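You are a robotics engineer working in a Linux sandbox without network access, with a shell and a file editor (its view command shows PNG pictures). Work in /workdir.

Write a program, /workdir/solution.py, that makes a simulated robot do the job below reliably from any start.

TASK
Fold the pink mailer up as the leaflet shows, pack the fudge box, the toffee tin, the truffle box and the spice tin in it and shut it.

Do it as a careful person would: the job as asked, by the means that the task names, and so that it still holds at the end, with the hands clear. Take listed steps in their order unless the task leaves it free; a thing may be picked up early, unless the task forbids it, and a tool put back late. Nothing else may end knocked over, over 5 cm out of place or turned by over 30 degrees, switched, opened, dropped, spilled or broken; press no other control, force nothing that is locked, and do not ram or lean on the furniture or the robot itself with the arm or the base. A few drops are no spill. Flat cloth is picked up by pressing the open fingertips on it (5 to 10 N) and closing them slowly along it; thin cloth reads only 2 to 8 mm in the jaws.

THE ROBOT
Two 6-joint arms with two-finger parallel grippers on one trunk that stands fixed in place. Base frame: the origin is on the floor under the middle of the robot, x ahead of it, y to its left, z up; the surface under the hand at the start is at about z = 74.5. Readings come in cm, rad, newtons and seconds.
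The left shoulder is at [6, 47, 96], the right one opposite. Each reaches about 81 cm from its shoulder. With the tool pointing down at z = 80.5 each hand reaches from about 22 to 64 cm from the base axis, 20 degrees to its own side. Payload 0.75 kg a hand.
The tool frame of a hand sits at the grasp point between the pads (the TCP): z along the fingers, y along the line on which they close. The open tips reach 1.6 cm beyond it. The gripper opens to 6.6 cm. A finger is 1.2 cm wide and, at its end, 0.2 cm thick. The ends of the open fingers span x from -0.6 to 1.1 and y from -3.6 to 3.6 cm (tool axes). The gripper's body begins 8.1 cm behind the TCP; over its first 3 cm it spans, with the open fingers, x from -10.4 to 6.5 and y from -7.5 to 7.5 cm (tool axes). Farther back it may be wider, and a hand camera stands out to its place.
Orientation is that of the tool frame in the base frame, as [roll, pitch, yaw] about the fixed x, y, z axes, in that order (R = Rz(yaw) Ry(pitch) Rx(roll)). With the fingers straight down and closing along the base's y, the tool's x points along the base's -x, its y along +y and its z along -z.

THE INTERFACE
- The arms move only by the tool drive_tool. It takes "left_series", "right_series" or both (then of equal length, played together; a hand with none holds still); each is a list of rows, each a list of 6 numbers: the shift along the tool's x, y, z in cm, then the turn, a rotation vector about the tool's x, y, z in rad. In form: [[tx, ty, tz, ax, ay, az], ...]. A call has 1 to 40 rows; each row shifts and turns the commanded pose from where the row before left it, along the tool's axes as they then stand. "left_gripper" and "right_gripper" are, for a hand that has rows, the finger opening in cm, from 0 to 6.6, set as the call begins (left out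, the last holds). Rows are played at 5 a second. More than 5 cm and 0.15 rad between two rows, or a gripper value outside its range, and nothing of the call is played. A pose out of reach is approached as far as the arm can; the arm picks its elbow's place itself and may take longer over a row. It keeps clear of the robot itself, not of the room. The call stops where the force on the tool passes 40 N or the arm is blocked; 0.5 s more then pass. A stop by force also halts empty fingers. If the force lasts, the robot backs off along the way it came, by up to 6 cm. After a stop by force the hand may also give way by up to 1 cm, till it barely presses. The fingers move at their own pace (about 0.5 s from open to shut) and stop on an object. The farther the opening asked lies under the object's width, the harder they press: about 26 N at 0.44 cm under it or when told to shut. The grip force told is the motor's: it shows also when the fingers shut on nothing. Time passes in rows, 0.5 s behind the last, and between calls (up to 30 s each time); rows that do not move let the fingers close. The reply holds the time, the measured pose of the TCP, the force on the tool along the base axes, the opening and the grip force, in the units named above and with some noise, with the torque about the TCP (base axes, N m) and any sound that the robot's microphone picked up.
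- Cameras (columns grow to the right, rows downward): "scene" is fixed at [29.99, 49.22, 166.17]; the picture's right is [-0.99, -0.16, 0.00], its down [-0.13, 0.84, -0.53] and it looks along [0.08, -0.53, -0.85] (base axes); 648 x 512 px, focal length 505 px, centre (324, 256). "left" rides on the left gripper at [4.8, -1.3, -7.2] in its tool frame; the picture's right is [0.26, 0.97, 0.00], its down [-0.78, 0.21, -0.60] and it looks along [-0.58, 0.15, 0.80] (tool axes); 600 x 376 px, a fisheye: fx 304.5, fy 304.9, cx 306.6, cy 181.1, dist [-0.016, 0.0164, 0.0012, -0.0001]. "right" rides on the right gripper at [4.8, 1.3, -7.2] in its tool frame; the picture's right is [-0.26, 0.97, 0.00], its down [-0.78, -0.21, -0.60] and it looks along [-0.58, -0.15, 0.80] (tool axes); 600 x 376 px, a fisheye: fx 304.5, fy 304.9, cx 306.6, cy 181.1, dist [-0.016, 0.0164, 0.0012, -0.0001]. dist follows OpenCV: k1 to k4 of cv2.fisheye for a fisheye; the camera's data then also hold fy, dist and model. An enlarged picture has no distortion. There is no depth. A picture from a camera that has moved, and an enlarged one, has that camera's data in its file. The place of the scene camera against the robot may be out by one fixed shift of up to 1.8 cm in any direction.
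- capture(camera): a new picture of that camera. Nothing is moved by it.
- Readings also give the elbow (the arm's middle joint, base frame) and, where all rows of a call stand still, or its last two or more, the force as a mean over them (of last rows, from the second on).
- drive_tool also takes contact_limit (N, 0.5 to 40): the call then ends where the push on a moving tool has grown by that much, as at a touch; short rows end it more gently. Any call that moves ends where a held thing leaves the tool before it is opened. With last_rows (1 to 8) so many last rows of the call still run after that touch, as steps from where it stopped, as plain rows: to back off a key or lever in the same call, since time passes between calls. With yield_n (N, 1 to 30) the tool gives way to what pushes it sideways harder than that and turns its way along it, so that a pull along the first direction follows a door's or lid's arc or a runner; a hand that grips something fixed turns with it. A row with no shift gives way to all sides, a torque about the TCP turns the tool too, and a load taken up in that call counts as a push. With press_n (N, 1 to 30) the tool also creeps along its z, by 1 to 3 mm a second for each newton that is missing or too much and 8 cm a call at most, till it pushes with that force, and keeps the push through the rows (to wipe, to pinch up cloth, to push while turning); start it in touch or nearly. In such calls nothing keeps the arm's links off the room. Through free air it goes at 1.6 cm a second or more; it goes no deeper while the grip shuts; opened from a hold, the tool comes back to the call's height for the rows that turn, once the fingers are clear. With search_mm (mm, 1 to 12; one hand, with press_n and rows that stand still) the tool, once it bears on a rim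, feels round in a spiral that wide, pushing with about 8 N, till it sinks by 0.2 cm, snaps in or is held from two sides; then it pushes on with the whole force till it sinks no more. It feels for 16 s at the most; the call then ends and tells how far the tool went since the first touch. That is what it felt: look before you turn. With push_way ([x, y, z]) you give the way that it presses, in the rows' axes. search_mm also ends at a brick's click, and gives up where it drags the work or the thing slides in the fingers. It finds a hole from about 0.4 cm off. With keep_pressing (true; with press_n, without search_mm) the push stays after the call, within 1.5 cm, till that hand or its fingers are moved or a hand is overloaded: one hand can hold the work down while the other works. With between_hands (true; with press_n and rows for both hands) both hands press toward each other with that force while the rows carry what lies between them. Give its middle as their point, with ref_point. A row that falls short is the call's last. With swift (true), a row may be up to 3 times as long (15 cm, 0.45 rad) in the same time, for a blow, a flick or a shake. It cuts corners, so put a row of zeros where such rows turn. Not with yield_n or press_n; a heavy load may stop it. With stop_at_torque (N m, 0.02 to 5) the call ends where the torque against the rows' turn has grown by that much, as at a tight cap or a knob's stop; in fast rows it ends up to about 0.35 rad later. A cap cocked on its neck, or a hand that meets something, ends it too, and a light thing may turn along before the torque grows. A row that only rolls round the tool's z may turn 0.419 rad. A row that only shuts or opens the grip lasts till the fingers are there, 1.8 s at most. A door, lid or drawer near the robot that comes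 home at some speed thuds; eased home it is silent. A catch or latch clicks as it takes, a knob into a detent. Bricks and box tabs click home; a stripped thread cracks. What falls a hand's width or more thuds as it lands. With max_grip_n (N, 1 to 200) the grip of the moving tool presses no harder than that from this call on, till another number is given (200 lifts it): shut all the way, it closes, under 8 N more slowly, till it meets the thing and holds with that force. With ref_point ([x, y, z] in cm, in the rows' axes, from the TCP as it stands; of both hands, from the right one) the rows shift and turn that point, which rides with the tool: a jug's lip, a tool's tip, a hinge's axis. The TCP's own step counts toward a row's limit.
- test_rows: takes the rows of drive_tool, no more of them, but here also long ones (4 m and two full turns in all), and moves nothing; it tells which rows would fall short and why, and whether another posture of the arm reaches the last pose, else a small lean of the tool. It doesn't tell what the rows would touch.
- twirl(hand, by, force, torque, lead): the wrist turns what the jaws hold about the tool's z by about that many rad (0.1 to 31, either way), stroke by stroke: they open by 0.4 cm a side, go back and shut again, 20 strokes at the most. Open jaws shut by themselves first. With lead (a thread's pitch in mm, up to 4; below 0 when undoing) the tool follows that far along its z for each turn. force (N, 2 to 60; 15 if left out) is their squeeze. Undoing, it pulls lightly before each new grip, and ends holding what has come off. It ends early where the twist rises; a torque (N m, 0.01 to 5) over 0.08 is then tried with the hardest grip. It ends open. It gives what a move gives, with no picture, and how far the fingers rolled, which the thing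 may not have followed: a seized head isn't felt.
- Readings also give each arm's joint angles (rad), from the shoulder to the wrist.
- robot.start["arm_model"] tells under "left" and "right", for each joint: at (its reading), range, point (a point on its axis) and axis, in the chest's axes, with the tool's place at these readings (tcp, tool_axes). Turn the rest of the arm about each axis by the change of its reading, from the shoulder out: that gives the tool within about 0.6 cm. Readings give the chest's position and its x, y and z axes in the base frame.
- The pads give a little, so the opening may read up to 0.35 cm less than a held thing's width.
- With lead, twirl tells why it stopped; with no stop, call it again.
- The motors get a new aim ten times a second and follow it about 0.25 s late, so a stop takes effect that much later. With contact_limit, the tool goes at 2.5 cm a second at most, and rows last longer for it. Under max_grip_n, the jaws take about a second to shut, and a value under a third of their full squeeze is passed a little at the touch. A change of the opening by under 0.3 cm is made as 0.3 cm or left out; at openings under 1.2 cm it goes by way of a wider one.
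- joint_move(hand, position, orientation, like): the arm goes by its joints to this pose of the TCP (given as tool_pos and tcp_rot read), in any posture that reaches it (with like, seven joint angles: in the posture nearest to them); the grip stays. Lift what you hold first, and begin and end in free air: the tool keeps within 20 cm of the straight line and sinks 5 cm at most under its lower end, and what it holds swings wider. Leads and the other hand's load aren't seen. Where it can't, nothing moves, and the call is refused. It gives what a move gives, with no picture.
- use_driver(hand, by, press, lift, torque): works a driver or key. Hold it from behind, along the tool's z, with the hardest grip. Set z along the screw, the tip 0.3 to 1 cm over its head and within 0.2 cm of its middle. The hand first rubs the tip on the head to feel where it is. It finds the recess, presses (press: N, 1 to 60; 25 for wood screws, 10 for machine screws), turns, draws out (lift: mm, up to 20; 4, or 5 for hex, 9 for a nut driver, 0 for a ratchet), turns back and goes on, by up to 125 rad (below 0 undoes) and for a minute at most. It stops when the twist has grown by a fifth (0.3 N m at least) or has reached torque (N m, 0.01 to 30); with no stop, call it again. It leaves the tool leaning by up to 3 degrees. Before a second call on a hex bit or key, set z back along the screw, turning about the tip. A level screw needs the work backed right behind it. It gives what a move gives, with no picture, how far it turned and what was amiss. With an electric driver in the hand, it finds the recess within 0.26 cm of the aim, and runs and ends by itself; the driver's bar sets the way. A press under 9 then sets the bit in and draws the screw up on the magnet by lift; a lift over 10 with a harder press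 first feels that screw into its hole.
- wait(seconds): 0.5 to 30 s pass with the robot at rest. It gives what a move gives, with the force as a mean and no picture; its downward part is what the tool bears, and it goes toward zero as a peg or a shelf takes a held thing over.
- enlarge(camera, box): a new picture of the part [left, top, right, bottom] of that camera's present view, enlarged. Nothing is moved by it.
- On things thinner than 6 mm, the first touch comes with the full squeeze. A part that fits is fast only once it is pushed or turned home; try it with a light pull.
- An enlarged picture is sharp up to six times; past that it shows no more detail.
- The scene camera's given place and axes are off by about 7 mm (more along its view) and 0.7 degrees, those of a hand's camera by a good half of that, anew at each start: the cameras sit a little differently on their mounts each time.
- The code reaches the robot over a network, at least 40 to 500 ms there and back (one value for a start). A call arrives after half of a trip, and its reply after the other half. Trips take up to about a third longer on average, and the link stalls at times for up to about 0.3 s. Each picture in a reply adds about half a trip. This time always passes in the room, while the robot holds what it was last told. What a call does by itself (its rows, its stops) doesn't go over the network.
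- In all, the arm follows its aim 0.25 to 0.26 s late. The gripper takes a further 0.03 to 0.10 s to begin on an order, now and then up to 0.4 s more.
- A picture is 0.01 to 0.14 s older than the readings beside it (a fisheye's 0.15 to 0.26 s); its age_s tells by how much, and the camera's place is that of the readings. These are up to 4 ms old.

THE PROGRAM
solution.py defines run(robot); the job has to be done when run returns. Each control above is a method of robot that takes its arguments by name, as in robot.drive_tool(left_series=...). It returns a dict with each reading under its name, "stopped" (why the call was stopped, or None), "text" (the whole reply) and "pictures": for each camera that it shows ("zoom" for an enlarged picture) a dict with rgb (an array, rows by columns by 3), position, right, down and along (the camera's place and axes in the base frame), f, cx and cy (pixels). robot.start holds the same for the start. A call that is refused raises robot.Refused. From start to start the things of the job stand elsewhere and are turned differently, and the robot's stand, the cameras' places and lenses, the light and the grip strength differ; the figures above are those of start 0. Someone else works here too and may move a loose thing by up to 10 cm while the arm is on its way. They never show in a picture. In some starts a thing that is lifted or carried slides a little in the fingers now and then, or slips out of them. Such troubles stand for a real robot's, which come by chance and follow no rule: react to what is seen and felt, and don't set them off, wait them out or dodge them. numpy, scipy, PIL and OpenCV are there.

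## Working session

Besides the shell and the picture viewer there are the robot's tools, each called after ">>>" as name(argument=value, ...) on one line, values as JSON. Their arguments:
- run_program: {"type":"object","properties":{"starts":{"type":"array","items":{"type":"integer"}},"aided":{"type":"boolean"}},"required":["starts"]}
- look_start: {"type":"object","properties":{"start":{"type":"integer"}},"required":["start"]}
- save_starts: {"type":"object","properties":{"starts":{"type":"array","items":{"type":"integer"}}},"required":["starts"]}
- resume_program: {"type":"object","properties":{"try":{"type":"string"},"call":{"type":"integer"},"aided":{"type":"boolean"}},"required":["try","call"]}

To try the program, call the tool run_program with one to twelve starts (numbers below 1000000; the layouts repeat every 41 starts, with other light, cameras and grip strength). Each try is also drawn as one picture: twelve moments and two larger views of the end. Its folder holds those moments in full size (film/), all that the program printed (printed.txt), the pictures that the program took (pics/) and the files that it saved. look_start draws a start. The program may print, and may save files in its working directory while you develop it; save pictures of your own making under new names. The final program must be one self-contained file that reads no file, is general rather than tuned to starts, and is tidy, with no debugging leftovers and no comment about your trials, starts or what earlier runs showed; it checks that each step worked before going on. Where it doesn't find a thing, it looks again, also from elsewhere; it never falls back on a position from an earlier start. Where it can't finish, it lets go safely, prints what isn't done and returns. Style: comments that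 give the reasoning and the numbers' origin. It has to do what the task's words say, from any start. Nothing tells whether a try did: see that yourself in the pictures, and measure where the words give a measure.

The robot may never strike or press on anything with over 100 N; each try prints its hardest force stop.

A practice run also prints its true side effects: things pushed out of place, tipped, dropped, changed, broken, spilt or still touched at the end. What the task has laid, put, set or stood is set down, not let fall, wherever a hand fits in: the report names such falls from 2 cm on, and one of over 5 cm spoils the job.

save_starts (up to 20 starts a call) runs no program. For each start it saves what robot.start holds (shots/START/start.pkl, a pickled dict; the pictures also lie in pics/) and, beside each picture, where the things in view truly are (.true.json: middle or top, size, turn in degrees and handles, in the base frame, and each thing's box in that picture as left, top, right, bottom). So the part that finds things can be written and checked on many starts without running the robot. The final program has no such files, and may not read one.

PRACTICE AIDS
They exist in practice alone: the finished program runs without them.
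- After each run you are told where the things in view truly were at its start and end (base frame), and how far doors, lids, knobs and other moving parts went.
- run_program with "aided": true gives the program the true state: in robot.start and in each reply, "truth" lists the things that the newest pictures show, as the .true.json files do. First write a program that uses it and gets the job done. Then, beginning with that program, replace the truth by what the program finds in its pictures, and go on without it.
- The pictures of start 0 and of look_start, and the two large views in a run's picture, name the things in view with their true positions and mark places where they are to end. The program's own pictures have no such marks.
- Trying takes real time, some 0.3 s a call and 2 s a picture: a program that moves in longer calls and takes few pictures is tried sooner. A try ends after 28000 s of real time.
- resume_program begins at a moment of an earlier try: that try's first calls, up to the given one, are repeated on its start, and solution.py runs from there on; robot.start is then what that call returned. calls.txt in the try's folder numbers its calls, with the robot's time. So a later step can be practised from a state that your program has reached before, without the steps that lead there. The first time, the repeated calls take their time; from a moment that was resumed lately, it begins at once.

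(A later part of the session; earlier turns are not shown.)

```bash
cd /workdir; tools/stub.sh "QUIET=True,VERBOSE=8,TRUTH=False,PEEK=('roll_in','seat','reseat'),CAM=None,MAXTRY={'lock_sides':4,'raise_sides':4,'fold_ears':4,'raise_front_wall':7,'raise_back_wall':7,'shut':9,'pack':4}"; cat solution.py; tools/py -c "import final" && echo ok; cat src/4_motion.py
```

```text
import sys; sys.path.insert(0,'/workdir/dev')
for m in ('final','wrap'): sys.modules.pop(m,None)
from wrap import *
def run(robot): main(robot,QUIET=True,VERBOSE=8,TRUTH=False,PEEK=('roll_in','seat','reseat'),CAM=None,MAXTRY={'lock_sides':4,'raise_sides':4,'fold_ears':4,'raise_front_wall':7,'raise_back_wall':7,'shut':9,'pack':4})
ok

# ------------------------------------------------------------------------------------ moving

# Friction and weight leave each joint off its aim (rad): by the first row after a move upward
# in its angle, by the second after a move downward. Measured in free air and refined on the way.
JOINT_LAG = np.array([[-3.5, -8, -13, -4.5, -2, -4], [3.5, 30, 4, 4.5, 8, 4]]) * 1e-3


class Arm:
    """An arm's readings, its calibration and its last orders, the joints kept as the motors count them."""

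    def __init__(self, name, side, start):
        self.name, self.side, self.errors, self.lag = name, side, np.zeros(12), JOINT_LAG.copy()
        self.grip, self.load_radius, self.adrift = OPEN, 0.0, False
        self.read(start)
        self.commanded = self.wanted = self.measured
        camera, (position, axes) = start['pictures'][name], pose_of(side, self.measured)
        self.lens = {'size': camera['rgb'].shape[:2], **{key: camera[key] for key in ('f', 'fy', 'cx', 'cy', 'dist')}}
        self.mount = axes.T @ (camera['position'] - position), axes.T @ np.c_[camera['right'], camera['down'], camera['along']]

    def read(self, reply):
        axes = Rotation.from_euler('xyz', reply[self.name + '_tcp_rot']).as_matrix()
        self.measured = joints_for(self.side, np.array(reply[self.name + '_tool_pos']), axes)
        self.flipped = reply[self.name + '_joint angles'][5] < 0
        self.opening, self.force = reply[self.name + '_opening'], np.linalg.norm(reply[self.name + '_wrist_force'])

    @property
    def q(self):
        return self.measured + self.errors[:6]

    @property
    def goal(self):
        return self.wanted + self.errors[:6]

    def pose(self):
        return pose_of(self.side, self.q)

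    def balls(self, q, opening):
        centres, radii = arm_balls(self.side, q, opening)
        if self.load_radius:
            return np.concatenate([centres, pose_of(self.side, q)[0][:, None]], 1), np.r_[radii, self.load_radius]
        return centres, radii

    def line(self, poses, step):
        """Joint angles for straight moves from the present goal through these poses."""
        poses = [pose_of(self.side, self.goal), *poses]
        parts = [between(a, b, pieces(a, b, step, 0.11)) for a, b in zip(poses, poses[1:])]
        return joints_for(self.side, *(np.concatenate(part) for part in zip(*parts)))

    def orders(self, path, count, raw):
        """Wanted and commanded joints for count rows: the command runs ahead by the expected lag."""
        wanted = np.r_[path, np.repeat(path[-1:], count - len(path), 0)] - self.errors[:6]
        steps = np.diff(np.r_[[self.wanted], wanted], axis=0)
        if joint_margin(path).min() < -0.1 or np.abs(steps).max() > 2:
            raise Setback(f'out of the {self.name} arm\'s reach')
        leads = [self.commanded - self.wanted]
        for step in steps:
            leads.append(np.clip(leads[-1] + 12 * step, -self.lag[1], -self.lag[0]))
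        return wanted, wanted if raw else wanted + leads[1:]

    def learn_lag(self, path):
        """After a move through free air: the lag of each joint in the direction in which it last went."""
        run = np.zeros(6)
        for step in np.diff(path, axis=0):
            run = np.where(run * step >= 0, run + step, step)
        surprise = np.clip(self.measured - self.commanded - self.lag, -0.01, 0.01)
        self.lag = np.clip(self.lag + 0.5 * surprise * [run > 0.02, run < -0.02], JOINT_LAG - 0.02, JOINT_LAG + 0.02)
        self.lag[1] = self.lag.max(0)
        self.wanted = self.measured


class Stroke:
    """Way points of a hand in the mailer's frame: the point that the tool point tips goes to, the
    tool's axes, the opening on the way there and the force with which it is to push."""

    def __init__(self, points, axes, tips=tip(), grips=0.0, loads=0.0, cost=0.0):
        self.points, self.cost, count = np.array(points, float), cost, len(points)
        self.axes, self.grips = np.broadcast_to(axes, (count, 3, 3)), np.broadcast_to(grips, count)
        self.tips, self.loads = np.broadcast_to(tips, (count, 3)), np.broadcast_to(loads, (count, 3))

    def __getitem__(self, part):
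        return Stroke(self.points[part], self.axes[part], self.tips[part], self.grips[part], self.loads[part], self.cost)

    def pose(self, mailer, i):
        return mailer.tool_pose(self.points[i], self.axes[i], self.tips[i])


Plan = namedtuple('Plan', 'cost arm stroke holder')
HOLDER_LEANS = [(0, 90)] + list(itertools.product((13, 25, 33, 40), range(10, 200, 30)))


def pressers(side, spots):
    """The ways in which the other hand can hold the card down for the hand of this side; the spots (u, v)
    are given for the left hand, the best first."""
    return [Stroke([(u, side * v, CARD)], lean(-side, tilt, bearing, roll), cost=0.06 * rank + 0.002 * tilt)
            for rank, (u, v) in enumerate(spots) for tilt, bearing in HOLDER_LEANS for roll in (0, -45, 45, -90, 90)]


def crowding(gap):
    """Cost of passing something with this gap."""
    return np.exp(-np.maximum(gap, -20) / 1.2)


def joint_line(side, corners):
    """Rows along straight lines in joint space, each as long as one row of the drive may be."""
    rows = []
    for start, end in zip(corners, corners[1:]):
        share = np.linspace(0, 1, 41)
        position, axes = pose_of(side, start + share[:, None] * (end - start))
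        turns = np.linalg.norm(rotvec(np.swapaxes(axes[:-1], 1, 2) @ axes[1:]), axis=1)
        lengths = np.maximum(np.linalg.norm(np.diff(position, axis=0), axis=1) / 4.2, turns / 0.135)
        spent = np.r_[0, np.cumsum(np.maximum(lengths, np.abs(end - start).max() / 8))]
        rows.append(start + np.interp(np.linspace(0, spent[-1], int(spent[-1]) + 2)[1:], spent, share)[:, None] * (end - start))
    return np.concatenate(rows)


class Hands:
    """Moves both arms about the mailer and the things round it."""

    def __init__(self, robot):
        self.robot, self.random = robot, np.random.default_rng(0)
        self.left, self.right = self.arms = [Arm(name, side, robot.start) for name, side in (('left', 1), ('right', -1))]
        self.mailer, self.room, self.clicks = Mailer(30, 0, 0), Room(), 0
        self.likely = None                        # between a move and the look at it, what the mailer may have become
        self.attempt, self.caution = 0, 0.0       # of the present move; room added at the slab after falling short

    def other(self, arm):
        return self.right if arm is self.left else self.left

    def play(self, paths, grips=None, hold=1, raw=False, resumes=3, **options):
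        """Drives the arms along their rows of joint angles and waits for hold rows more."""
        count = max(len(path) for path in paths.values()) + hold
        orders = {arm: arm.orders(np.asarray(path), count, raw) for arm, path in paths.items()}
        poses = {arm: list(zip(*pose_of(arm.side, np.r_[[arm.commanded], orders[arm][1]]))) for arm in paths}
        rows, sources = {arm: [] for arm in paths}, []
        for i in range(count):
            split = max(pieces(*poses[arm][i:i + 2], 4.9, 0.148) for arm in paths)
            sources += [i] * split
            for arm in paths:
                chain_of_poses = [poses[arm][i], *zip(*between(*poses[arm][i:i + 2], split))]
                rows[arm] += [np.r_[a[1].T @ (b[0] - a[0]), rotvec(a[1].T @ b[1])].tolist()
                              for a, b in zip(chain_of_poses, chain_of_poses[1:])]
        for arm, grip in (grips or {}).items():
            arm.grip = options[arm.name + '_gripper'] = float(np.clip(grip, 0, OPEN))
        for first in range(0, len(sources), 40):
            reply = self.robot.drive_tool(**{arm.name + '_series': rows[arm][first:first + 40] for arm in paths}, **options)
            for arm in self.arms:
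                arm.read(reply)
            self.clicks += reply['text'].count('click')
            if reply['stopped'] or 'out of reach' in reply['text']:
                for arm in self.arms:       # a stop takes the push off both arms
                    arm.commanded = arm.wanted = arm.measured
                    arm.adrift |= not reply['stopped']
                if not reply['stopped']:
                    self.caution += 0.8
                    raise Setback('an arm fell short')
                row = re.search(r'row (\d+)', reply['stopped'])
                # Springy card that slides off a finger is reported like a lost load.
                if 'left the tool' not in reply['stopped'] or any(arm.load_radius for arm in paths) or not resumes:
                    raise Setback(reply['stopped'])
                done = sources[min(first + int(row.group(1)) - 1, len(sources) - 1) if row else first]
                rest = {arm: path[min(done, len(path) - 1):] for arm, path in paths.items()}
                return self.play(rest, None, hold, raw, resumes - 1, **options)
        for arm, (wanted, commanded) in orders.items():
            arm.wanted, arm.commanded = arm.measured if raw else wanted[-1], commanded[-1]

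    def set_grip(self, arms, opening, hold=2, **options):
        self.play({arm: arm.goal[None] for arm in arms}, dict.fromkeys(arms, opening), hold, **options)

    def push(self, arms, force, hold=1, **options):
        """The fingertips press with this force from where they are."""
        self.play({arm: loaded(arm.side, arm.q[None], force, tip()) for arm in arms}, hold=hold, **options)

    def let_go(self, arms, opening, back=7.0):
        """Takes the push off, opens the fingers and draws them back along themselves."""
        self.play({arm: arm.q[None] for arm in arms}, dict.fromkeys(arms, opening), max_grip_n=200)
        self.withdraw(arms, back=back)

    def withdraw(self, arms, back=0.0, up=0.0):
        paths = {}
        for arm in arms:
            position, axes = arm.pose()
            path = arm.line([(position, axes), (position - back * axes[:, 2] + up * Z, axes)], 1.7)
            paths[arm] = path[:1 + int(np.cumprod(joint_margin(path[1:]) > -0.08).sum())]
        self.play(paths, hold=0)

    def anchor(self, arm):
        """Rows are steps from the robot's own aim, which shifts where it could not follow: sets it anew,
        with the wrist bent the usual way. The left arm counts its joints as the mirror image of the right."""
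        position, axes = pose_of(arm.side, arm.commanded)
        like = np.insert(arm.commanded * (-arm.side, 1, 1, -arm.side, 1, -arm.side), 2, 0)
        try:
            arm.read(self.robot.joint_move(hand=arm.name, position=position.tolist(), like=like.tolist(),
                                           orientation=Rotation.from_matrix(axes).as_euler('xyz').tolist()))
        except self.robot.Refused:
            return
        arm.wanted, arm.adrift = arm.measured, False

    # Travel through free air.

    def fixed_gap(self, arm, q, centres, sink=0.0):
        """Distance of the balls' centres from the room and from the slab, which the robot shuns by
        another centimetre, going by its own readings."""
        (position, axes), (read_position, read_axes) = pose_of(arm.side, q), pose_of(arm.side, q - arm.errors[:6])
        as_read = read_position[:, None] + (centres - position[:, None]) @ axes @ np.swapaxes(read_axes, 1, 2)
        slab = np.hypot(np.maximum(as_read[..., 0] - SLAB_FACE - 1.2, 0), np.maximum(as_read[..., 2] - SLAB_TOP - 0.1 - sink, 0))
        return np.minimum(slab - self.caution, self.room.gap(centres))

    def gaps(self, arm, q, opening, other_q):
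        """Room left round the arm at each row, with the other arm at other_q."""
        centres, radii = arm.balls(q, opening)
        card = [mailer.gap(centres) for mailer in (self.mailer, self.likely) if mailer]
        gap = np.min([*card, centres[..., 2] - TABLE, self.fixed_gap(arm, q, centres)], axis=0)
        others, other_radii = self.other(arm).balls(other_q[None], OPEN)
        return np.minimum((gap - radii).min(1), ball_gap(centres, radii, others[0], other_radii) - 1)

    def route(self, arm, goal, opening, other_q):
        """Rows to the goal that keep 2.5 cm of room, or near their ends as much as there is; or None."""
        ends = np.array([arm.q, goal])
        end_gaps, (positions, axes) = self.gaps(arm, ends, opening, other_q) - 0.3, pose_of(arm.side, ends)

        def is_clear(rows):
            rows = np.r_[rows, (rows + np.r_[ends[:1], rows[:-1]]) / 2]
            away = np.linalg.norm(pose_of(arm.side, rows)[0][:, None] - positions, axis=2)
            return (self.gaps(arm, rows, opening, other_q) >= np.minimum(2.5, (end_gaps + 0.15 * away).min(1))).all()

        detours = [joint_line(arm.side, ends)]
        if is_clear(detours[0]):
            return detours[0]
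        for i in range(240):        # by way of points drawn back from the ends, ever farther afield
            back, up = self.random.uniform(0, (8, 8 + i / 12), (2, 2)).T[..., None]
            aside = self.random.normal(size=(2, 3)) * (i / 50, i / 50, 0)
            stops = joints_for(arm.side, positions - back * axes[..., 2] + up * Z + aside, axes)
            stops = (stops[:1], stops[1:], stops)[i % 3]
            if joint_margin(stops).min() > 0:
                detours.append(joint_line(arm.side, [ends[0], *stops, goal]))
        return next((rows for rows in sorted(detours[1:], key=len) if is_clear(rows)), None)

    def stay_apart(self, paths):
        count = max(len(path) for path in paths.values())
        left, right = (arm.balls(paths[arm][np.minimum(np.arange(count), len(paths[arm]) - 1)], OPEN) for arm in self.arms)
        gaps = [ball_gap(left[0][i:i + 1], left[1], right[0][i], right[1])[0] for i in range(count)]
        return min(gaps) > min(4, gaps[0] - 0.3, gaps[-1] - 0.3)

    def travel(self, poses, grips=None, may_park=True):
        """Takes the hands to these poses, together where their ways do not meet."""
        goals, grips = {arm: joints_for(arm.side, *pose) for arm, pose in poses.items()}, grips or {}
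        if min(joint_margin(goal) for goal in goals.values()) < -0.05:
            raise Setback('a pose is out of reach')
        for order in itertools.permutations(goals):
            places, paths = {arm: arm.q for arm in self.arms}, {}
            for arm in order:
                others, other_radii = self.other(arm).balls(places[self.other(arm)][None], 0)
                if ball_gap(*arm.balls(goals[arm][None], 0), others[0], other_radii)[0] > (-1 if arm is order[-1] else 2):
                    paths[arm] = self.route(arm, goals[arm], max(arm.grip, grips.get(arm, 0)), places[self.other(arm)])
                if paths.get(arm) is None:
                    break
                places[arm] = goals[arm]
            else:
                for part in [paths] if len(paths) == 2 and self.stay_apart(paths) else [{arm: paths[arm]} for arm in order]:
                    starts = {arm: arm.q for arm in part}
                    self.play(part, {arm: grips[arm] for arm in part if arm in grips})
                    for arm in part:
                        arm.learn_lag(np.r_[[starts[arm]], part[arm]])
                return
        if len(goals) < 2 or not may_park:
            raise Setback('no free way')
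        self.travel({arm: self.parking(arm) for arm in goals}, may_park=False)
        self.travel(poses, grips, may_park=False)

    @staticmethod
    def parking(arm):
        return np.array([32, 31 * arm.side, 100.0]), DOWN

    # Strokes on the card.

    def rate(self, arm, strokes, shapes, bare, sink, mailer=None):
        """Cost of each stroke by the room that it leaves, with the balls that it sweeps.

        shapes gives the creases' angles at each way point; the hand may touch the card within bare of
        its tool point; it may come sink nearer to the slab's top, as a pressing hand stands higher than told.
        """
        mailer = mailer or self.mailer
        points, axes, tips = (np.array([getattr(stroke, part) for stroke in strokes]) for part in ('points', 'axes', 'tips'))
        q = joints_for(arm.side, *mailer.tool_pose(points, axes, tips))
        margin = np.where(np.abs(np.diff(q, axis=1)).max((1, 2), initial=0) < 1.5, joint_margin(q).min(1), -1)
        card, fixed, swept = [], [], []
        for i, grip in enumerate(strokes[0].grips):
            centres, radii = arm_balls(arm.side, q[:, i], grip)
            own = np.r_[hand_balls(arm.side, grip)[:, :3], np.full((6, 3), 99)]
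            touching = 9.0 * (np.linalg.norm(own - tips[:, i, None], axis=2) < bare)
            for shape in shapes if len(points[0]) == 1 else shapes[i:i + 1]:
                card.append(mailer.folded(shape).gap(centres) + touching - radii)
            table = centres[..., 2] - TABLE + 9.0 * (np.abs(own[:, 2]) < 6)
            fixed.append(np.minimum(table, self.fixed_gap(arm, q[:, i], centres, sink)) - radii)
            swept.append(centres)
        room = np.c_[np.min(card, (0, 2)) + 0.8, np.min(fixed, (0, 2)) + 0.3, 12 * margin]
        cost = crowding(room).sum(1) + 20 * (margin < 0) + [stroke.cost for stroke in strokes]
        return cost, np.concatenate(swept, 1), np.tile(radii, len(swept))

    def plan(self, arm, strokes, shapes, holders=(), bare=4.0, sink=0.0, beside=None):
        """The stroke that leaves most room, with that one of the other hand's holders (strokes of one way
        point) that suits it best; without holders, beside is that arm's posture if it is near."""
        costs, swept, radii = self.rate(arm, strokes, shapes, bare, sink)
        other = self.other(arm)
        if holders:
            holder_costs, holder_balls, holder_radii = self.rate(other, holders, shapes, 2.2, 2.0)
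        else:
            beside = joints_for(other.side, *self.parking(other)) if beside is None else beside
            holders, holder_costs, (holder_balls, holder_radii) = [None], np.zeros(1), arm_balls(other.side, beside[None], 0)
        kept, plans = np.argsort(holder_costs)[:200], []
        for i in np.argsort(costs)[:8]:
            totals = costs[i] + holder_costs[kept] + crowding(ball_gap(holder_balls[kept], holder_radii, swept[i], radii) - 0.7)
            plans.append(Plan(totals.min(), arm, strokes[i], holders[kept[totals.argmin()]]))
        return min(plans, key=lambda plan: plan.cost)

    def approach(self, strokes, park=False):
        """Travels to the strokes' first way points; with park, a hand that has none gets out of the way."""
        poses = {arm: stroke.pose(self.mailer, 0) for arm, stroke in strokes.items()}
        parked = {arm: self.parking(arm) for arm in self.arms if park}
        self.travel({**parked, **poses}, {arm: stroke.grips[0] for arm, stroke in strokes.items()})

    def follow(self, strokes, step=1.2, hold=1, **options):
        """Goes on from the strokes' first way points to their last, in one call for each opening."""
        paths, count = {arm: [] for arm in strokes}, len(next(iter(strokes.values())).points)
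        for i in range(1, count):
            ends = {arm: (stroke.pose(self.mailer, i - 1), stroke.pose(self.mailer, i)) for arm, stroke in strokes.items()}
            rows = max(pieces(*pair, step, 0.11) for pair in ends.values())
            for arm, stroke in strokes.items():
                loads = np.linspace(stroke.loads[i - 1], stroke.loads[i], rows + 1)[1:] @ self.mailer.axes.T
                paths[arm] += list(loaded(arm.side, joints_for(arm.side, *between(*ends[arm], rows)), loads, stroke.tips[i]))
            if i == count - 1 or any(stroke.grips[i + 1] != stroke.grips[i] for stroke in strokes.values()):
                self.play({arm: np.array(path) for arm, path in paths.items()},
                          {arm: stroke.grips[i] for arm, stroke in strokes.items()}, hold, **options)
                paths = {arm: [] for arm in strokes}

    @staticmethod
    def pressing(spot, force):
        """The stroke that sets the shut fingertips on a spot and presses with this force."""
        return Stroke(spot.points - np.outer((2.5, 0, 0, 0), unit(force)), spot.axes, loads=np.outer((0, 0, 0.5, 1), force))

    def begin(self, plan):
        """Brings the working hand to its start and has the other press the card to the table.

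        Up to 18 N hold against the few newtons that a crease takes; the reading, which has the
        joints' friction in it, has to stay clear of the force stop at 40 N.
        """
        if plan.cost > 20:
            raise Setback('no room for the move')
        if plan.holder is None:
            return self.approach({plan.arm: plan.stroke}, park=True)
        holder, descent = self.other(plan.arm), self.pressing(plan.holder, -10 * Z)
        self.approach({holder: descent, plan.arm: plan.stroke})
        self.follow({holder: descent}, 0.8)
        self.push([holder], -np.clip(10 + 0.7 * (28 - holder.force), 8, 18) * Z, hold=0)
```

```bash
cd /workdir; cat src/6_fold.py
```

```text
# ----------------------------------------------------------------------------------- folding

# A crease springs back to about half of the angle that it was bent to, so each is bent well past
# its place. Way points are given for the left side and mirrored.
FLOOR_SPOTS = np.array([(1, -3), (3, -3), (3, -7), (-3.5, -7)])
EAR_SPAN, EAR_GRIP = 5.23, {'front': -8.4, 'back': 9.0}  # from its crease to its rim; u at which it is pinched
AT_SLAB = SLAB_FACE + HALF_DEPTH + CARD / 2             # x of the mailer when its back wall lies against the slab
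SHOULDER_DOWN, SHOULDER_PLAY = np.eye(6)[1], 0.045      # rad between the aims at which it sinks and rises
PRY_HOVER, PRY_HEIGHT = np.array([1.1, 0.7]), 3.2       # beside an edge and above the table, clear of the hand's error
# Tilt, lean along the edge and swivel of the hand in the two goes of a pry.
PRY_STYLES = (((20, 15, 12), (40, 15, 15)), ((13, 20, 25), (33, 10, 10)), ((13, 10, 10), (25, 20, 15)))


def scoop(out, tilt, along, finger):
    """Axes of an open hand whose given finger lies toward out and lowest, leaning along the edge too."""
    level = np.c_[finger * np.cross(Z, out), finger * out, -Z]
    return rot(out, -along) @ rot(np.cross(Z, out), tilt) @ level


def from_front(tilt, lean_about_u=0):
    """Closing along v and leaning toward the front wall, the camera's bracket away from the lid."""
    return rot(X, -lean_about_u) @ rot(Y, -tilt) @ DOWN @ rot(Z, 180)


def chain_of(side, angles):
    return {on_side(side, part): angle for part, angle in zip(CHAIN, angles)}


class Folder(Eyes):
    """The moves that make a tray of the flat blank."""

    place = None

    def angle(self, part, side=0):
        return self.mailer.angles[on_side(side, part) if side else part]

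    def point(self, panel, angles, point):
        return card_point(panel, {**self.mailer.angles, **angles}, point)

    def until(self, done, move, failure, tries=5):
        """Makes the move and looks, till it is seen to be done."""
        self.attempt, self.caution = 0, 0.0
        for attempt in range(tries):
            if done():
                return
            self.attempt = attempt
            try:
                move()
            except Setback as setback:
                print('Trying again:', setback)
                self.recover()
            self.look()
        if not done():
            raise GiveUp(failure)

    def recover(self):
        """Opens the fingers off whatever they pinch and draws the hands back."""
        for arm in self.arms:
            arm.load_radius = 0.0
            try:
                self.play({arm: arm.q[None]}, {arm: arm.opening + 1.5}, max_grip_n=200)
                self.withdraw([arm], back=5, up=1)
            except Setback:
                pass

    def either_hand(self, planner):
        """The better of the two hands' plans; the hands take turns at being favoured."""
        return min((planner(arm) for arm in self.arms),
                   key=lambda plan: plan.cost + 0.3 * (plan.arm is self.arms[self.attempt // 2 % 2]) * (self.attempt > 1))

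    def release(self, plan):
        if plan.holder is not None:
            self.withdraw([self.other(plan.arm)], up=3)

    def perform(self, plan, step):
        self.begin(plan)
        self.follow({plan.arm: plan.stroke}, step)
        self.release(plan)

    # Getting under the flat card.

    def pry_plan(self, arm, u, ear):
        """Two goes at an ear's edge: the first leaves it a little off the table, so that the second, with the
        finger laid flatter, slides under it."""
        edge, out, strokes = np.array([u, 14.23 * arm.side, 0]), arm.side * Y, []
        points = edge + [1.5 * out + 3 * Z, PRY_HOVER @ (out, Z), PRY_HEIGHT * Z - 1.6 * out]
        for (i, styles), finger, way in itertools.product(enumerate(PRY_STYLES), (1, -1), (1, -1)):
            axes = [rot(Z, way * swivel) @ scoop(out, tilt, way * along, finger) for tilt, along, swivel in styles]
            corners = [tip(finger, grip) - 0.5 * np.sign(each[2, 0]) * X for each in axes for grip in (OPEN, OPEN, 3.6)]
            strokes.append(Stroke([*points, *points], np.repeat(axes, 3, 0), corners, OPEN,
                                  cost=0.2 * ((i - self.attempt) % len(PRY_STYLES))))
        return self.plan(arm, strokes, [{}, {}, {ear: 40}] * 2, pressers(arm.side, FLOOR_SPOTS), bare=7.2, sink=1.3)

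    def pry(self, plan):
        self.begin(plan)
        self.lift_edge(plan.arm, plan.stroke[:2], PRY_HEIGHT)
        self.approach({plan.arm: plan.stroke[3:]})
        self.lift_edge(plan.arm, plan.stroke[3:5], PRY_HEIGHT - 1)
        self.release(plan)

    def lift_edge(self, arm, stroke, height):
        """Lifts a flat ear by friction on its cut edge.

        The lower corner of one finger is set on the table and closed against the edge with a weak grip,
        which keeps the push even while the hand rises along the edge's arc. The table's pressure is dosed
        with the shoulder joint alone, since friction hides such small forces from the readings.
        """
        out = self.mailer.axes @ (arm.side * Y)

        def corner(q):
            """How far the finger's corner is beside the edge and above the table."""
            position, axes = pose_of(arm.side, q)
            return np.array([out, Z]) @ (position + axes @ stroke.tips[0] - self.mailer.to_base(stroke.points[1])) + PRY_HOVER

        self.follow({arm: stroke}, 1)
        lead = arm.commanded - arm.measured
        slack, sinking = lead[1], (corner(arm.q) - corner(arm.q + 1e-3 * SHOULDER_DOWN))[1] / 1e-3
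        touch = np.outer(np.linspace(0.25, 1, 4), SHOULDER_DOWN) * (corner(arm.q)[1] + 0.55) / sinking
        self.play({arm: arm.commanded + arm.errors[:6] + touch}, raw=True)
        position, axes = arm.pose()
        inward = np.linspace(arm.q, joints_for(arm.side, position - max(corner(arm.q)[0] - 0.3, 0) * out, axes), 4)
        self.play({arm: inward + lead + 0.002 * SHOULDER_DOWN}, {arm: 1.6}, hold=3, raw=True, max_grip_n=4.5)
        lead = (arm.commanded - arm.measured) * (1 - SHOULDER_DOWN)
        self.play({arm: [arm.q + lead + (slack + 0.004) * SHOULDER_DOWN]}, hold=0, raw=True)
        lead = (arm.commanded - arm.measured) * (1 - SHOULDER_DOWN) + (slack - SHOULDER_PLAY) * SHOULDER_DOWN
        (position, axes), rise = arm.pose(), np.linspace(0, height, int(height / 0.35) + 1)[:, None]
        arc = joints_for(arm.side, position + 1.15 * rise * Z - (EAR_SPAN - np.sqrt(EAR_SPAN ** 2 - rise ** 2)) * out, axes)
        self.play({arm: np.r_[[arm.q + 0.015 * SHOULDER_DOWN], arc] + lead}, hold=0, raw=True)
        position, axes = arm.pose()
        self.play({arm: arm.line([(position + 1.5 * (out + Z), axes)], 1)}, {arm: OPEN}, hold=0, max_grip_n=200)

    def tilt_plan(self, arm, wall):
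        """Pinches a raised ear and swings the stiffer wall that carries it up and over. On the way the ear is bent
        outward, or it would come to stand on the floor and stop the wall."""
        side, ear, u, strokes = arm.side, on_side(arm.side, wall + ' ear'), EAR_GRIP[wall], []
        swings = np.maximum((-9, 20, 40, 62, 85, 105, 122, 90, 62), self.angle(wall))
        entry = np.array([self.point(ear, {ear: self.angle(ear) - 15}, (u, side * v, -0.8)) for v in (17.5, 16.4, 12.5)])
        entry[:, 2] = np.maximum(entry[:, 2], (2.5, 0.45, 0.45))
        level = panel_frames(self.mailer.angles)[0][NAMES.index(wall)]
        turns = np.sign(u) * (swings - swings[0])
        for bend, outward in itertools.product((61, 53, 45), (17, 27)):
            bends = bend, bend, 0.8 * bend, 0.4 * bend, -4, -0.7 * outward, -outward, -4, 24
            shapes = [{wall: swing, ear: angle} for swing, angle in zip(swings, bends)]
            frames = [panel_frames(shape)[0][NAMES.index(ear)] for shape in shapes]
            held = [self.point(ear, shape, (u, side * 11.3, CARD / 2)) for shape in shapes]
            for swivel, slip in itertools.product(range(-40, 41, 10), (0, 0.15, 0.3, 0.45, 0.6)):   # the pads can turn on the card
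                axes = [level @ lean(side, 44) @ rot(Y, swivel)] * 3
                axes += [frame @ lean(side, 89) @ rot(Y, swivel + slip * turn) for frame, turn in zip(frames, turns)]
                strokes.append(Stroke([*entry, *held], axes, [tip(side, 4.5)] * 3 + [tip()] * len(held), [4.5] * 3 + [0] * len(held),
                                      cost=0.01 * (abs(swivel) + bend - 45 + 120 * slip)))
        return self.plan(arm, strokes, [{}] * 3 + shapes, pressers(side, [(3, -3), (0, -7), (-3.5, -7), (3, -12), (2, -17.5)]), bare=6)

    def tilt(self, plan):
        self.begin(plan)
        self.follow({plan.arm: plan.stroke[:4]}, 0.8, hold=2)
        if plan.arm.opening < 0.08:
            raise Setback('the card is not between the fingers')
        self.follow({plan.arm: plan.stroke[3:]})
        self.let_go([plan.arm], 3.5, back=6)
        self.release(plan)

    def lift_by_ear(self, wall):
        """The next move toward getting the front or back wall off the table by one of its ears. Where the hands have
        no room or reach, the mailer is first slid so that the ears come nearer to the middle of their range."""
        u = np.sign(EAR_GRIP[wall]) * 8.4

        def is_raised(arm):
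            return self.point(on_side(arm.side, wall + ' ear'), {}, (u, 14.23 * arm.side, 0))[2] > 0.7

        def planner(arm):
            tilting = self.tilt_plan(arm, wall)
            if is_raised(arm):
                return tilting._replace(cost=tilting.cost - 0.1 * self.angle(wall + ' ear', arm.side))
            prying = self.pry_plan(arm, u, on_side(arm.side, wall + ' ear'))
            return prying._replace(cost=prying.cost + tilting.cost + 1)

        plan = self.either_hand(planner)
        if plan.cost > 12:
            self.drag(self.free_place([self.mailer.origin[0] - np.sign(u) * 2.5]))
        elif is_raised(plan.arm):
            self.hopes = {wall: 54, on_side(plan.arm.side, wall + ' ear'): 5}
            self.tilt(plan)
        else:
            self.hopes = {on_side(plan.arm.side, wall + ' ear'): 22}
            self.pry(plan)

    def raise_back_wall(self):
        self.until(lambda: self.angle('back') > 38, lambda: self.lift_by_ear('back'), 'the back wall does not stay up', 10)

    # Front wall and ears.

    def free_place(self, depths):
        """The place at one of these x that is most nearly central and square to the robot, with a clear way
        there and with room for the fingers beyond the side walls."""
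        start = self.mailer.vector()[:3]
        outline = np.r_[(self.mailer.rim()[::5] - self.mailer.origin) @ self.mailer.axes, [(0, 23.5, 0.5), (0, -23.5, 0.5)]]

        def cost(place):
            gaps = self.room.gap(np.array([Mailer(*pose).to_base(outline) for pose in np.linspace(start, place, 5)[1:]]))
            return (crowding(gaps[-1].min() - 1) + crowding(gaps.min()) + 20 * (gaps < 0.3).mean()
                    + np.abs(place - (depths[0], 0, 0)) @ (0.05, 0.02, 0.04))

        return min(np.array(list(itertools.product(depths, range(-12, 9, 2), range(-10, 11, 5)))), key=cost)

    def drag(self, place):
        """Both hands slide the mailer: they press on its flat side walls, or take the finished tray between them."""
        there, spots, is_tray = Mailer(*place, self.mailer.angles), {}, self.mailer.is_locked(-1)
        for arm in self.arms:
            options, force = pressers(-arm.side, [(1, -17.5), (4, -17.5)]), -10 * Z
            if is_tray:
                options, force = [Stroke([(0, 9 * arm.side, 3)], lean(arm.side, tilt, bearing, roll))
                                  for tilt in (42, 52) for bearing in (80, 95, 110, 125) for roll in (0, 90, -90)], -7 * arm.side * Y
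            costs = sum(self.rate(arm, options, [{}], 2.2, 0, mailer)[0] for mailer in (self.mailer, there))
            spots[arm] = self.pressing(options[costs.argmin()], force)
        self.approach(spots)
        self.follow(spots, 0.8)
        pull = 3 * unit(there.origin - self.mailer.origin + 1e-6 * Z)
        self.play({arm: loaded(arm.side, self.carried(arm, spot, place, 0.8, 2.3), pull + there.axes @ spot.loads[-1], tip())
                   for arm, spot in spots.items()})
        self.mailer = there
        self.withdraw(self.arms, back=4 * is_tray, up=3 - 2 * is_tray)

    def carried(self, arm, stroke, place, step=1.0, turn=5.0):
        """Rows in which the hand keeps the stroke's last pose on the mailer while that goes to place."""
        start = self.mailer.vector()[:3]
        count = int(max(np.linalg.norm((place - start)[:2]) / step, abs(place[2] - start[2]) / turn)) + 2
        poses = [stroke.pose(Mailer(*pose), -1) for pose in np.linspace(start, place, count)]
        return joints_for(arm.side, *(np.array(part) for part in zip(*poses)))

    def settle(self):
        """Brings the mailer far enough from the slab for a hand at its front wall."""
        self.place = self.free_place((36.5, 38))
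        self.until(lambda: self.is_settled(1), lambda: self.drag(self.place), 'the mailer does not slide to its working place')

    def is_settled(self, leeway):
        return (np.abs(self.mailer.vector()[:3] - self.place - (0.7 * leeway, 0, 0)) < leeway * np.array((2, 3, 6))).all()

    def settled(self, move):
        """The move, unless the pushes so far have shifted the mailer so that it has to be slid back first."""
        return lambda: move() if self.is_settled(1.5) else self.drag(self.place)

    def raise_front_wall(self):
        self.until(lambda: self.angle('front') > 38, self.settled(lambda: self.lift_by_ear('front')), 'the front wall does not stay up', 10)

    def fold_ear(self, arm, part):
        """The shut fingers come behind an ear and push it round till it lies against its wall."""
        side, ear, sense = arm.side, on_side(arm.side, part), 1 if part == 'back ear' else -1
        now = self.mailer.angles[ear]
        # Angle, height on the wall, distance from the ear's crease, distance behind it.
        table = [(now, 3.2, 8, 2), (now, 3.2, 4, 1.6)]
        table += [(swing, np.interp(swing, (20, 100), (3, 1.7)), np.interp(swing, (60, 110), (3.8, 4.3)), 0.2)
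                  for swing in np.linspace(now + 5, 170, 9)]
        table += [(swing, 2, 4.3, 0.2) for swing in (130, 100, 70)] + [(60, 4, 8, 1.5)]
        points = [self.point(ear, {ear: swing}, (sense * (HALF_DEPTH + up), side * (9 + out), -behind)) for swing, up, out, behind in table]
        shapes = [{ear: max(row[0], 85) if i > 10 else row[0]} for i, row in enumerate(table)]
        strokes = [Stroke(points, [lean(side, tilt, 90 + sense * np.interp(row[0], (30, 150), (first, then)), roll) for row in table])
                   for tilt in (52, 40, 30) for first in (0, 15) for then in (0, -20, -40) for roll in (0, 90, -90)]
        self.hopes = {ear: 85, part.split()[0]: self.angle(part.split()[0])}
        self.perform(self.plan(arm, strokes, shapes, pressers(side, [(0, -3), (0, -7), (2, -13)])), 1.2)

    def fold_ears(self):
        for arm, part in itertools.product(self.arms, ('back ear', 'front ear')):
            self.until(lambda: self.angle(part, arm.side) > 68, self.settled(lambda: self.fold_ear(arm, part)),
                       'an ear does not stay folded', 7)

    # Side walls.

    def side_plan(self, arm, slant):
        """The shut fingers' way behind a side wall, and the other hand's hold on the slanted front wall.

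        The fingertips lift near the rim, which would jam on the fingers if they went farther under a flat wall.
        Once the wall is steep they slide down past its inner creases, which are not to bend yet, and push it over.
        """
        now = self.angle('outer', arm.side)
        table = np.array([      # the fingertips' v and w, and the wall's angle
            (24, 2.5, 0), (23, 0.5, 0), (20.3, 0.5, 4), (19.7, 2.9, 18), (18.7, 5.5, 32), (17, 7.8, 46), (14.7, 9.5, 58), (12.4, 10.3, 70),
            (11.3, 7.5, 74), (10.3, 4.8, 79), (9, 4.9, 95), (7.1, 4.4, 115), (10, 4.6, 85), (13.5, 4.2, 62), (20, 5, 53)])
        points = np.c_[np.full(len(table), -1), table[:, :2] * (arm.side, 1)]
        strokes = [Stroke(points, lean(arm.side, tilt, bearing, roll), cost=0.01 * abs(tilt - 44))
                   for tilt in (37, 44, 51) for bearing in (60, 75, 90) for roll in (0, 180)]
        holds = [Stroke([(-HALF_DEPTH, -arm.side * v, 0) + 2.1 * slant @ Z], slant @ lean(-arm.side, tilt, 90, roll), cost=0.004 * tilt + 0.03 * v)
                 for v in (0, 2) for tilt in (5, 15, 25) for roll in (90, -90)]
        return self.plan(arm, strokes, [{'front': 75, on_side(arm.side, 'outer'): max(angle, now)} for angle in table[:, 2]], holds, bare=6)

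    def lift_side(self, arm):
        """To let the fingers under a side wall, the other hand rocks the tray on its back crease by some 15 degrees.
        It then lets the front wall lean, whose ear would else pin the side wall down, and at last draws back the
        tray, which creeps away when let go."""
        holder, slant = self.other(arm), rot(Y, -15)
        plan = self.side_plan(arm, slant)
        upright, foot = slant.T @ plan.holder.axes[0], plan.holder.points[0] - 2.1 * slant @ Z
        rock = Stroke(foot + [2.1 * Z, (0.1, 0, 3.9), (0.55, 0, 5.6), 2.1 * slant @ Z], [upright] * 3 + [slant @ upright])
        self.hopes = {'front': self.angle('front'), on_side(arm.side, 'outer'): 53}
        self.grasp(holder, self.front_grasp(foot[1], upright))
        self.approach({arm: plan.stroke})
        self.follow({holder: rock[:3]})
        self.follow({arm: plan.stroke[:3]}, 0.8)
        self.follow({holder: rock[2:]}, 0.8, hold=0)
        self.push([holder], -7 * Z, hold=0)
        self.follow({arm: plan.stroke[2:]}, 1)
        self.withdraw([arm], back=4)
        self.carry(holder, plan.holder, self.place - 1.2 * X)
        self.let_go([holder], OPEN)

    def raise_sides(self):
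        """They have to stay steep: once front and back wall stand, the ears pin a flat wall down, whereas a steep
        one pushes them in."""
        for arm in self.arms:
            self.until(lambda: self.angle('outer', arm.side) > 38, lambda: self.lift_side(arm), 'a side wall does not come up')

    def front_grasp(self, v, axes, short=0.0):
        """The stroke that takes the front wall between the fingers and stands it up, to short of upright."""
        u, slant = min(self.point('front', {}, (-11.5, v, 0))[0] + 2, -HALF_DEPTH), rot(Y, -short)
        w, axes = 3.4 if any(item.packed for item in self.room.items) else 2.1, slant @ axes
        return Stroke([(u, v, w) - 6.5 * axes[:, 2], (u, v, w), (-HALF_DEPTH, v, 0) + w * slant @ Z], axes, grips=(OPEN, OPEN, 0))

    @staticmethod
    def pinch(point, axes, opening):
        return Stroke([point - 6 * axes[:, 2], point, point], axes, grips=(opening, opening, 0))

    def grasp(self, arm, stroke):
        self.approach({arm: stroke}, park=True)
        self.follow({arm: stroke[:2]}, 1.5)
        self.follow({arm: stroke[1:]}, 0.6, hold=3)
        if not 0.08 < arm.opening < 1.6:
            raise Setback('the wall is not between the fingers')

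    def carry(self, arm, stroke, place):
        self.play({arm: self.carried(arm, stroke, place)})
        self.mailer = Mailer(*place, self.mailer.angles)

    def carry_margin(self, arm, stroke, place):
        rows = self.carried(arm, stroke, place)
        return joint_margin(rows).min() if np.abs(np.diff(rows, axis=0)).max() < 1 else -1

    def nearest_turn(self, yaw):
        return self.mailer.yaw + (yaw - self.mailer.yaw + 180) % 360 - 180

    def turn(self, x, y, yaw):
        """Slides the mailer by its front wall to this place."""
        near = self.nearest_turn(yaw)
        options = [(arm, self.front_grasp(v, lean(1, 0, 90, roll)), np.array([x, y, goal]))
                   for arm in self.arms for v in (-4, 4) for roll in (90, -90) for goal in (near - 360, near, near + 360)
                   if abs(goal - self.mailer.yaw) < 230]
        arm, stroke, place = max(options, key=lambda option: self.carry_margin(*option))
        self.hopes = {'front': self.angle('front')}
        self.grasp(arm, stroke)
        self.carry(arm, stroke, place)
        self.let_go([arm], OPEN)

    def turn_to(self, x, yaw, within):
        self.until(lambda: (np.abs(self.mailer.vector()[:3] - (x, 0, self.nearest_turn(yaw))) < within).all(),
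                   lambda: self.turn(x, 0, yaw), 'the mailer cannot be turned')

    def roll_in(self, arm, side, midway):
        """Raises a side wall and rolls its inner half over the ears.

        The inner finger folds the inner wall down, close to its creases so that the outer one of them gives
        first, while the outer finger keeps the wall upright. The squeeze comes low down, where it swings the
        tabs over their slots.
        """
        top, inner = self.angle('top', side), self.angle('inner', side)
        over = np.interp(top + inner, (20, 50), (7.5, 5.6))     # a wall that has been rolled before stands lower
        # The inner fingertip's v and w, tilt, opening, inward push, and the three creases.
        table = np.array([
            (21, over - 2.5, 45, 0, 0, 47, top, inner), (14.3, over - 2.2, 45, 0, 0, 47, top, inner), (12, over - 0.5, 45, 0, 1, 67, top, inner),
            (10.2, over, 45, 0, 2, 82, top, inner), (9.6, 8, 45, 3.7, 2, 84, top, inner), (8, 8.2, 45, 3.7, 3, 90, 35, inner),
            (6.8, 7.3, 44, 3.7, 3, 90, 55, inner), (6.2, 5.9, 30, 3.7, 3, 90, 80, max(inner, 15)), (5.8, 4.5, 14, 3.7, 3, 90, 90, 30),
            (5.7, 3.3, 3, 3.7, 2, 90, 90, 45), (6.4, 2.8, 0, 3, 1, 90, 90, 55), (6.4, 0.9, 0, 3, 1, 90, 90, 65), (8.4, 1.4, 0, 1, 0, 90, 88, 88)])
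        v, w, tilts, grips, pushes = table[:, :5].T
        strokes = [Stroke(np.c_[1.6 + 0 * v, side * v, w],
                          [from_front(np.interp(tilt, (10, 32), (last, first)), side * tilt) for tilt in tilts],
                          [tip(side, grip) for grip in grips], grips, np.outer(pushes, -side * Y), 0.01 * (abs(last - first) + first))
                   for first in (0, 7, 14, 21, 28) for last in (21, 28, 35)]
        stroke = self.plan(arm, strokes, [chain_of(side, row[5:]) for row in table], bare=9.5, beside=self.other(arm).q).stroke
        self.hopes = chain_of(side, (90, 85, 95))
        self.approach({arm: stroke})
        self.follow({arm: stroke[:4]}, 1)
        midway()
        self.follow({arm: stroke[3:]}, 1)
        self.set_grip([arm], 0, hold=3)
        self.slide_tabs_in(arm)

    def slide_tabs_in(self, arm):
        """The squeezed tabs stand just over their slots, held up by the pad: with a weak grip it drags them down."""
        self.push([arm], -4 * Z, hold=2, max_grip_n=6)
        self.push([arm], -14 * Z, hold=3)
        self.let_go([arm], 4, back=8)

    def seat(self, arm, side):
        """Presses the rolled wall's top down till the tabs click home."""
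        spots = [Stroke([(-2.5, 8.5 * side, 6.4)], rot(Y, -tilt) @ DOWN @ rot(Z, roll), cost=0.01 * abs(tilt - 22))
                 for tilt in (12, 22, 32) for roll in (90, -90, 180)]
        descent = self.pressing(self.plan(arm, spots, [{}], bare=3.5, beside=self.other(arm).q).stroke, -18 * Z)
        self.hopes = chain_of(side, (90, 91, 89))
        self.approach({arm: descent})
        self.follow({arm: descent}, 0.8, hold=2)
        self.withdraw([arm], up=3)

    def lock_side(self, holder, side, midway=lambda: None):
        self.look(holder)
        self.roll_in(self.other(holder), side, midway)
        self.look(holder)
        if self.mailer.is_locked(side):
            self.seat(self.other(holder), side)

    def reseat(self, side):
        """For a wall that holds without having clicked: its tabs stand on the floor beside the slots."""
        arm = self.right if side > 0 else self.left
        self.grasp(arm, self.pinch((1.6, 9 * side, 1.6), from_front(25), 3))
        self.slide_tabs_in(arm)
        self.look()
        if self.mailer.is_locked(side):
            self.seat(arm, side)

    def back_against_slab(self):
        """Feels for the slab and eases off again, since a wall that leans inward is in the rolled wall's way."""
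        position, axes = pose_of(1, self.left.goal)
        hold = Stroke([(position - self.mailer.origin) @ self.mailer.axes], self.mailer.axes.T @ axes, tips=0)
        self.carry(self.left, hold, np.array([AT_SLAB, self.mailer.origin[1], self.nearest_turn(180)]))
        for _ in range(2):
            self.push([self.left], -10 * X - 4 * Z, hold=2)
        eased = joints_for(1, self.left.pose()[0] + 0.35 * X, axes)
        self.play({self.left: loaded(1, eased[None], -4 * Z, tip())}, hold=2)
        self.mailer = Mailer(AT_SLAB + 0.35, *self.mailer.vector()[1:3], {**self.mailer.angles, 'back': 87})

    def lock_at_slab(self):
        """Front and back wall must both stand upright while the first side is rolled in, and only one hand
        is free to hold: so it pinches the front wall and backs the back wall against the slab, the last
        bit of the way only when the side wall has passed the edge of the lid's wing."""
        self.turn_to(35, 180, (4, 4, 20))
        near, clear = (np.array([x, 0, self.nearest_turn(180)]) for x in (AT_SLAB + 1.4, 33))
        stroke = self.front_grasp(-5.5, lean(-1, 15, 90, -90), 5)
        self.hopes = {'front': 86}
        self.grasp(self.left, stroke)
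        try:
            self.carry(self.left, stroke, near)
            self.hopes = {'front': 86, 'back': 79}
            self.mailer = self.mailer.folded(self.hopes)
            self.lock_side(self.left, 1, self.back_against_slab)
        except Setback:
            self.let_go([self.right], self.right.opening + 2)
            raise
        finally:        # at the slab it overhangs the table's edge, so it is never let go there
            self.travel({self.right: self.parking(self.right)})
            self.carry(self.left, stroke, clear)
            self.mailer = self.mailer.folded({'front': 53, 'back': 47})     # unless the side wall holds them up
            self.hopes = {**chain_of(1, (90, 90, 90)), 'front': 85, 'back': 85}
        self.let_go([self.left], OPEN)

    def lock_second_side(self):
        """The finished wall keeps front and back upright now, and is a handle for the other hand."""
        self.turn_to(33, 180, (2.5, 4, 12))
        self.grasp(self.right, self.pinch((-1.5, 9, 3.4), from_front(25), 4))
        self.push([self.right], -6 * Z)
        self.lock_side(self.right, -1)
        self.let_go([self.right], 4)

    def lock_sides(self):
        for side, lock in ((1, self.lock_at_slab), (-1, self.lock_second_side)):
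            clicks = self.clicks
            self.until(lambda: self.mailer.is_locked(side) and (self.clicks > clicks or self.attempt > 3),
                       lambda: self.reseat(side) if self.mailer.is_locked(side) else lock(), 'a side wall does not lock', 7)
```

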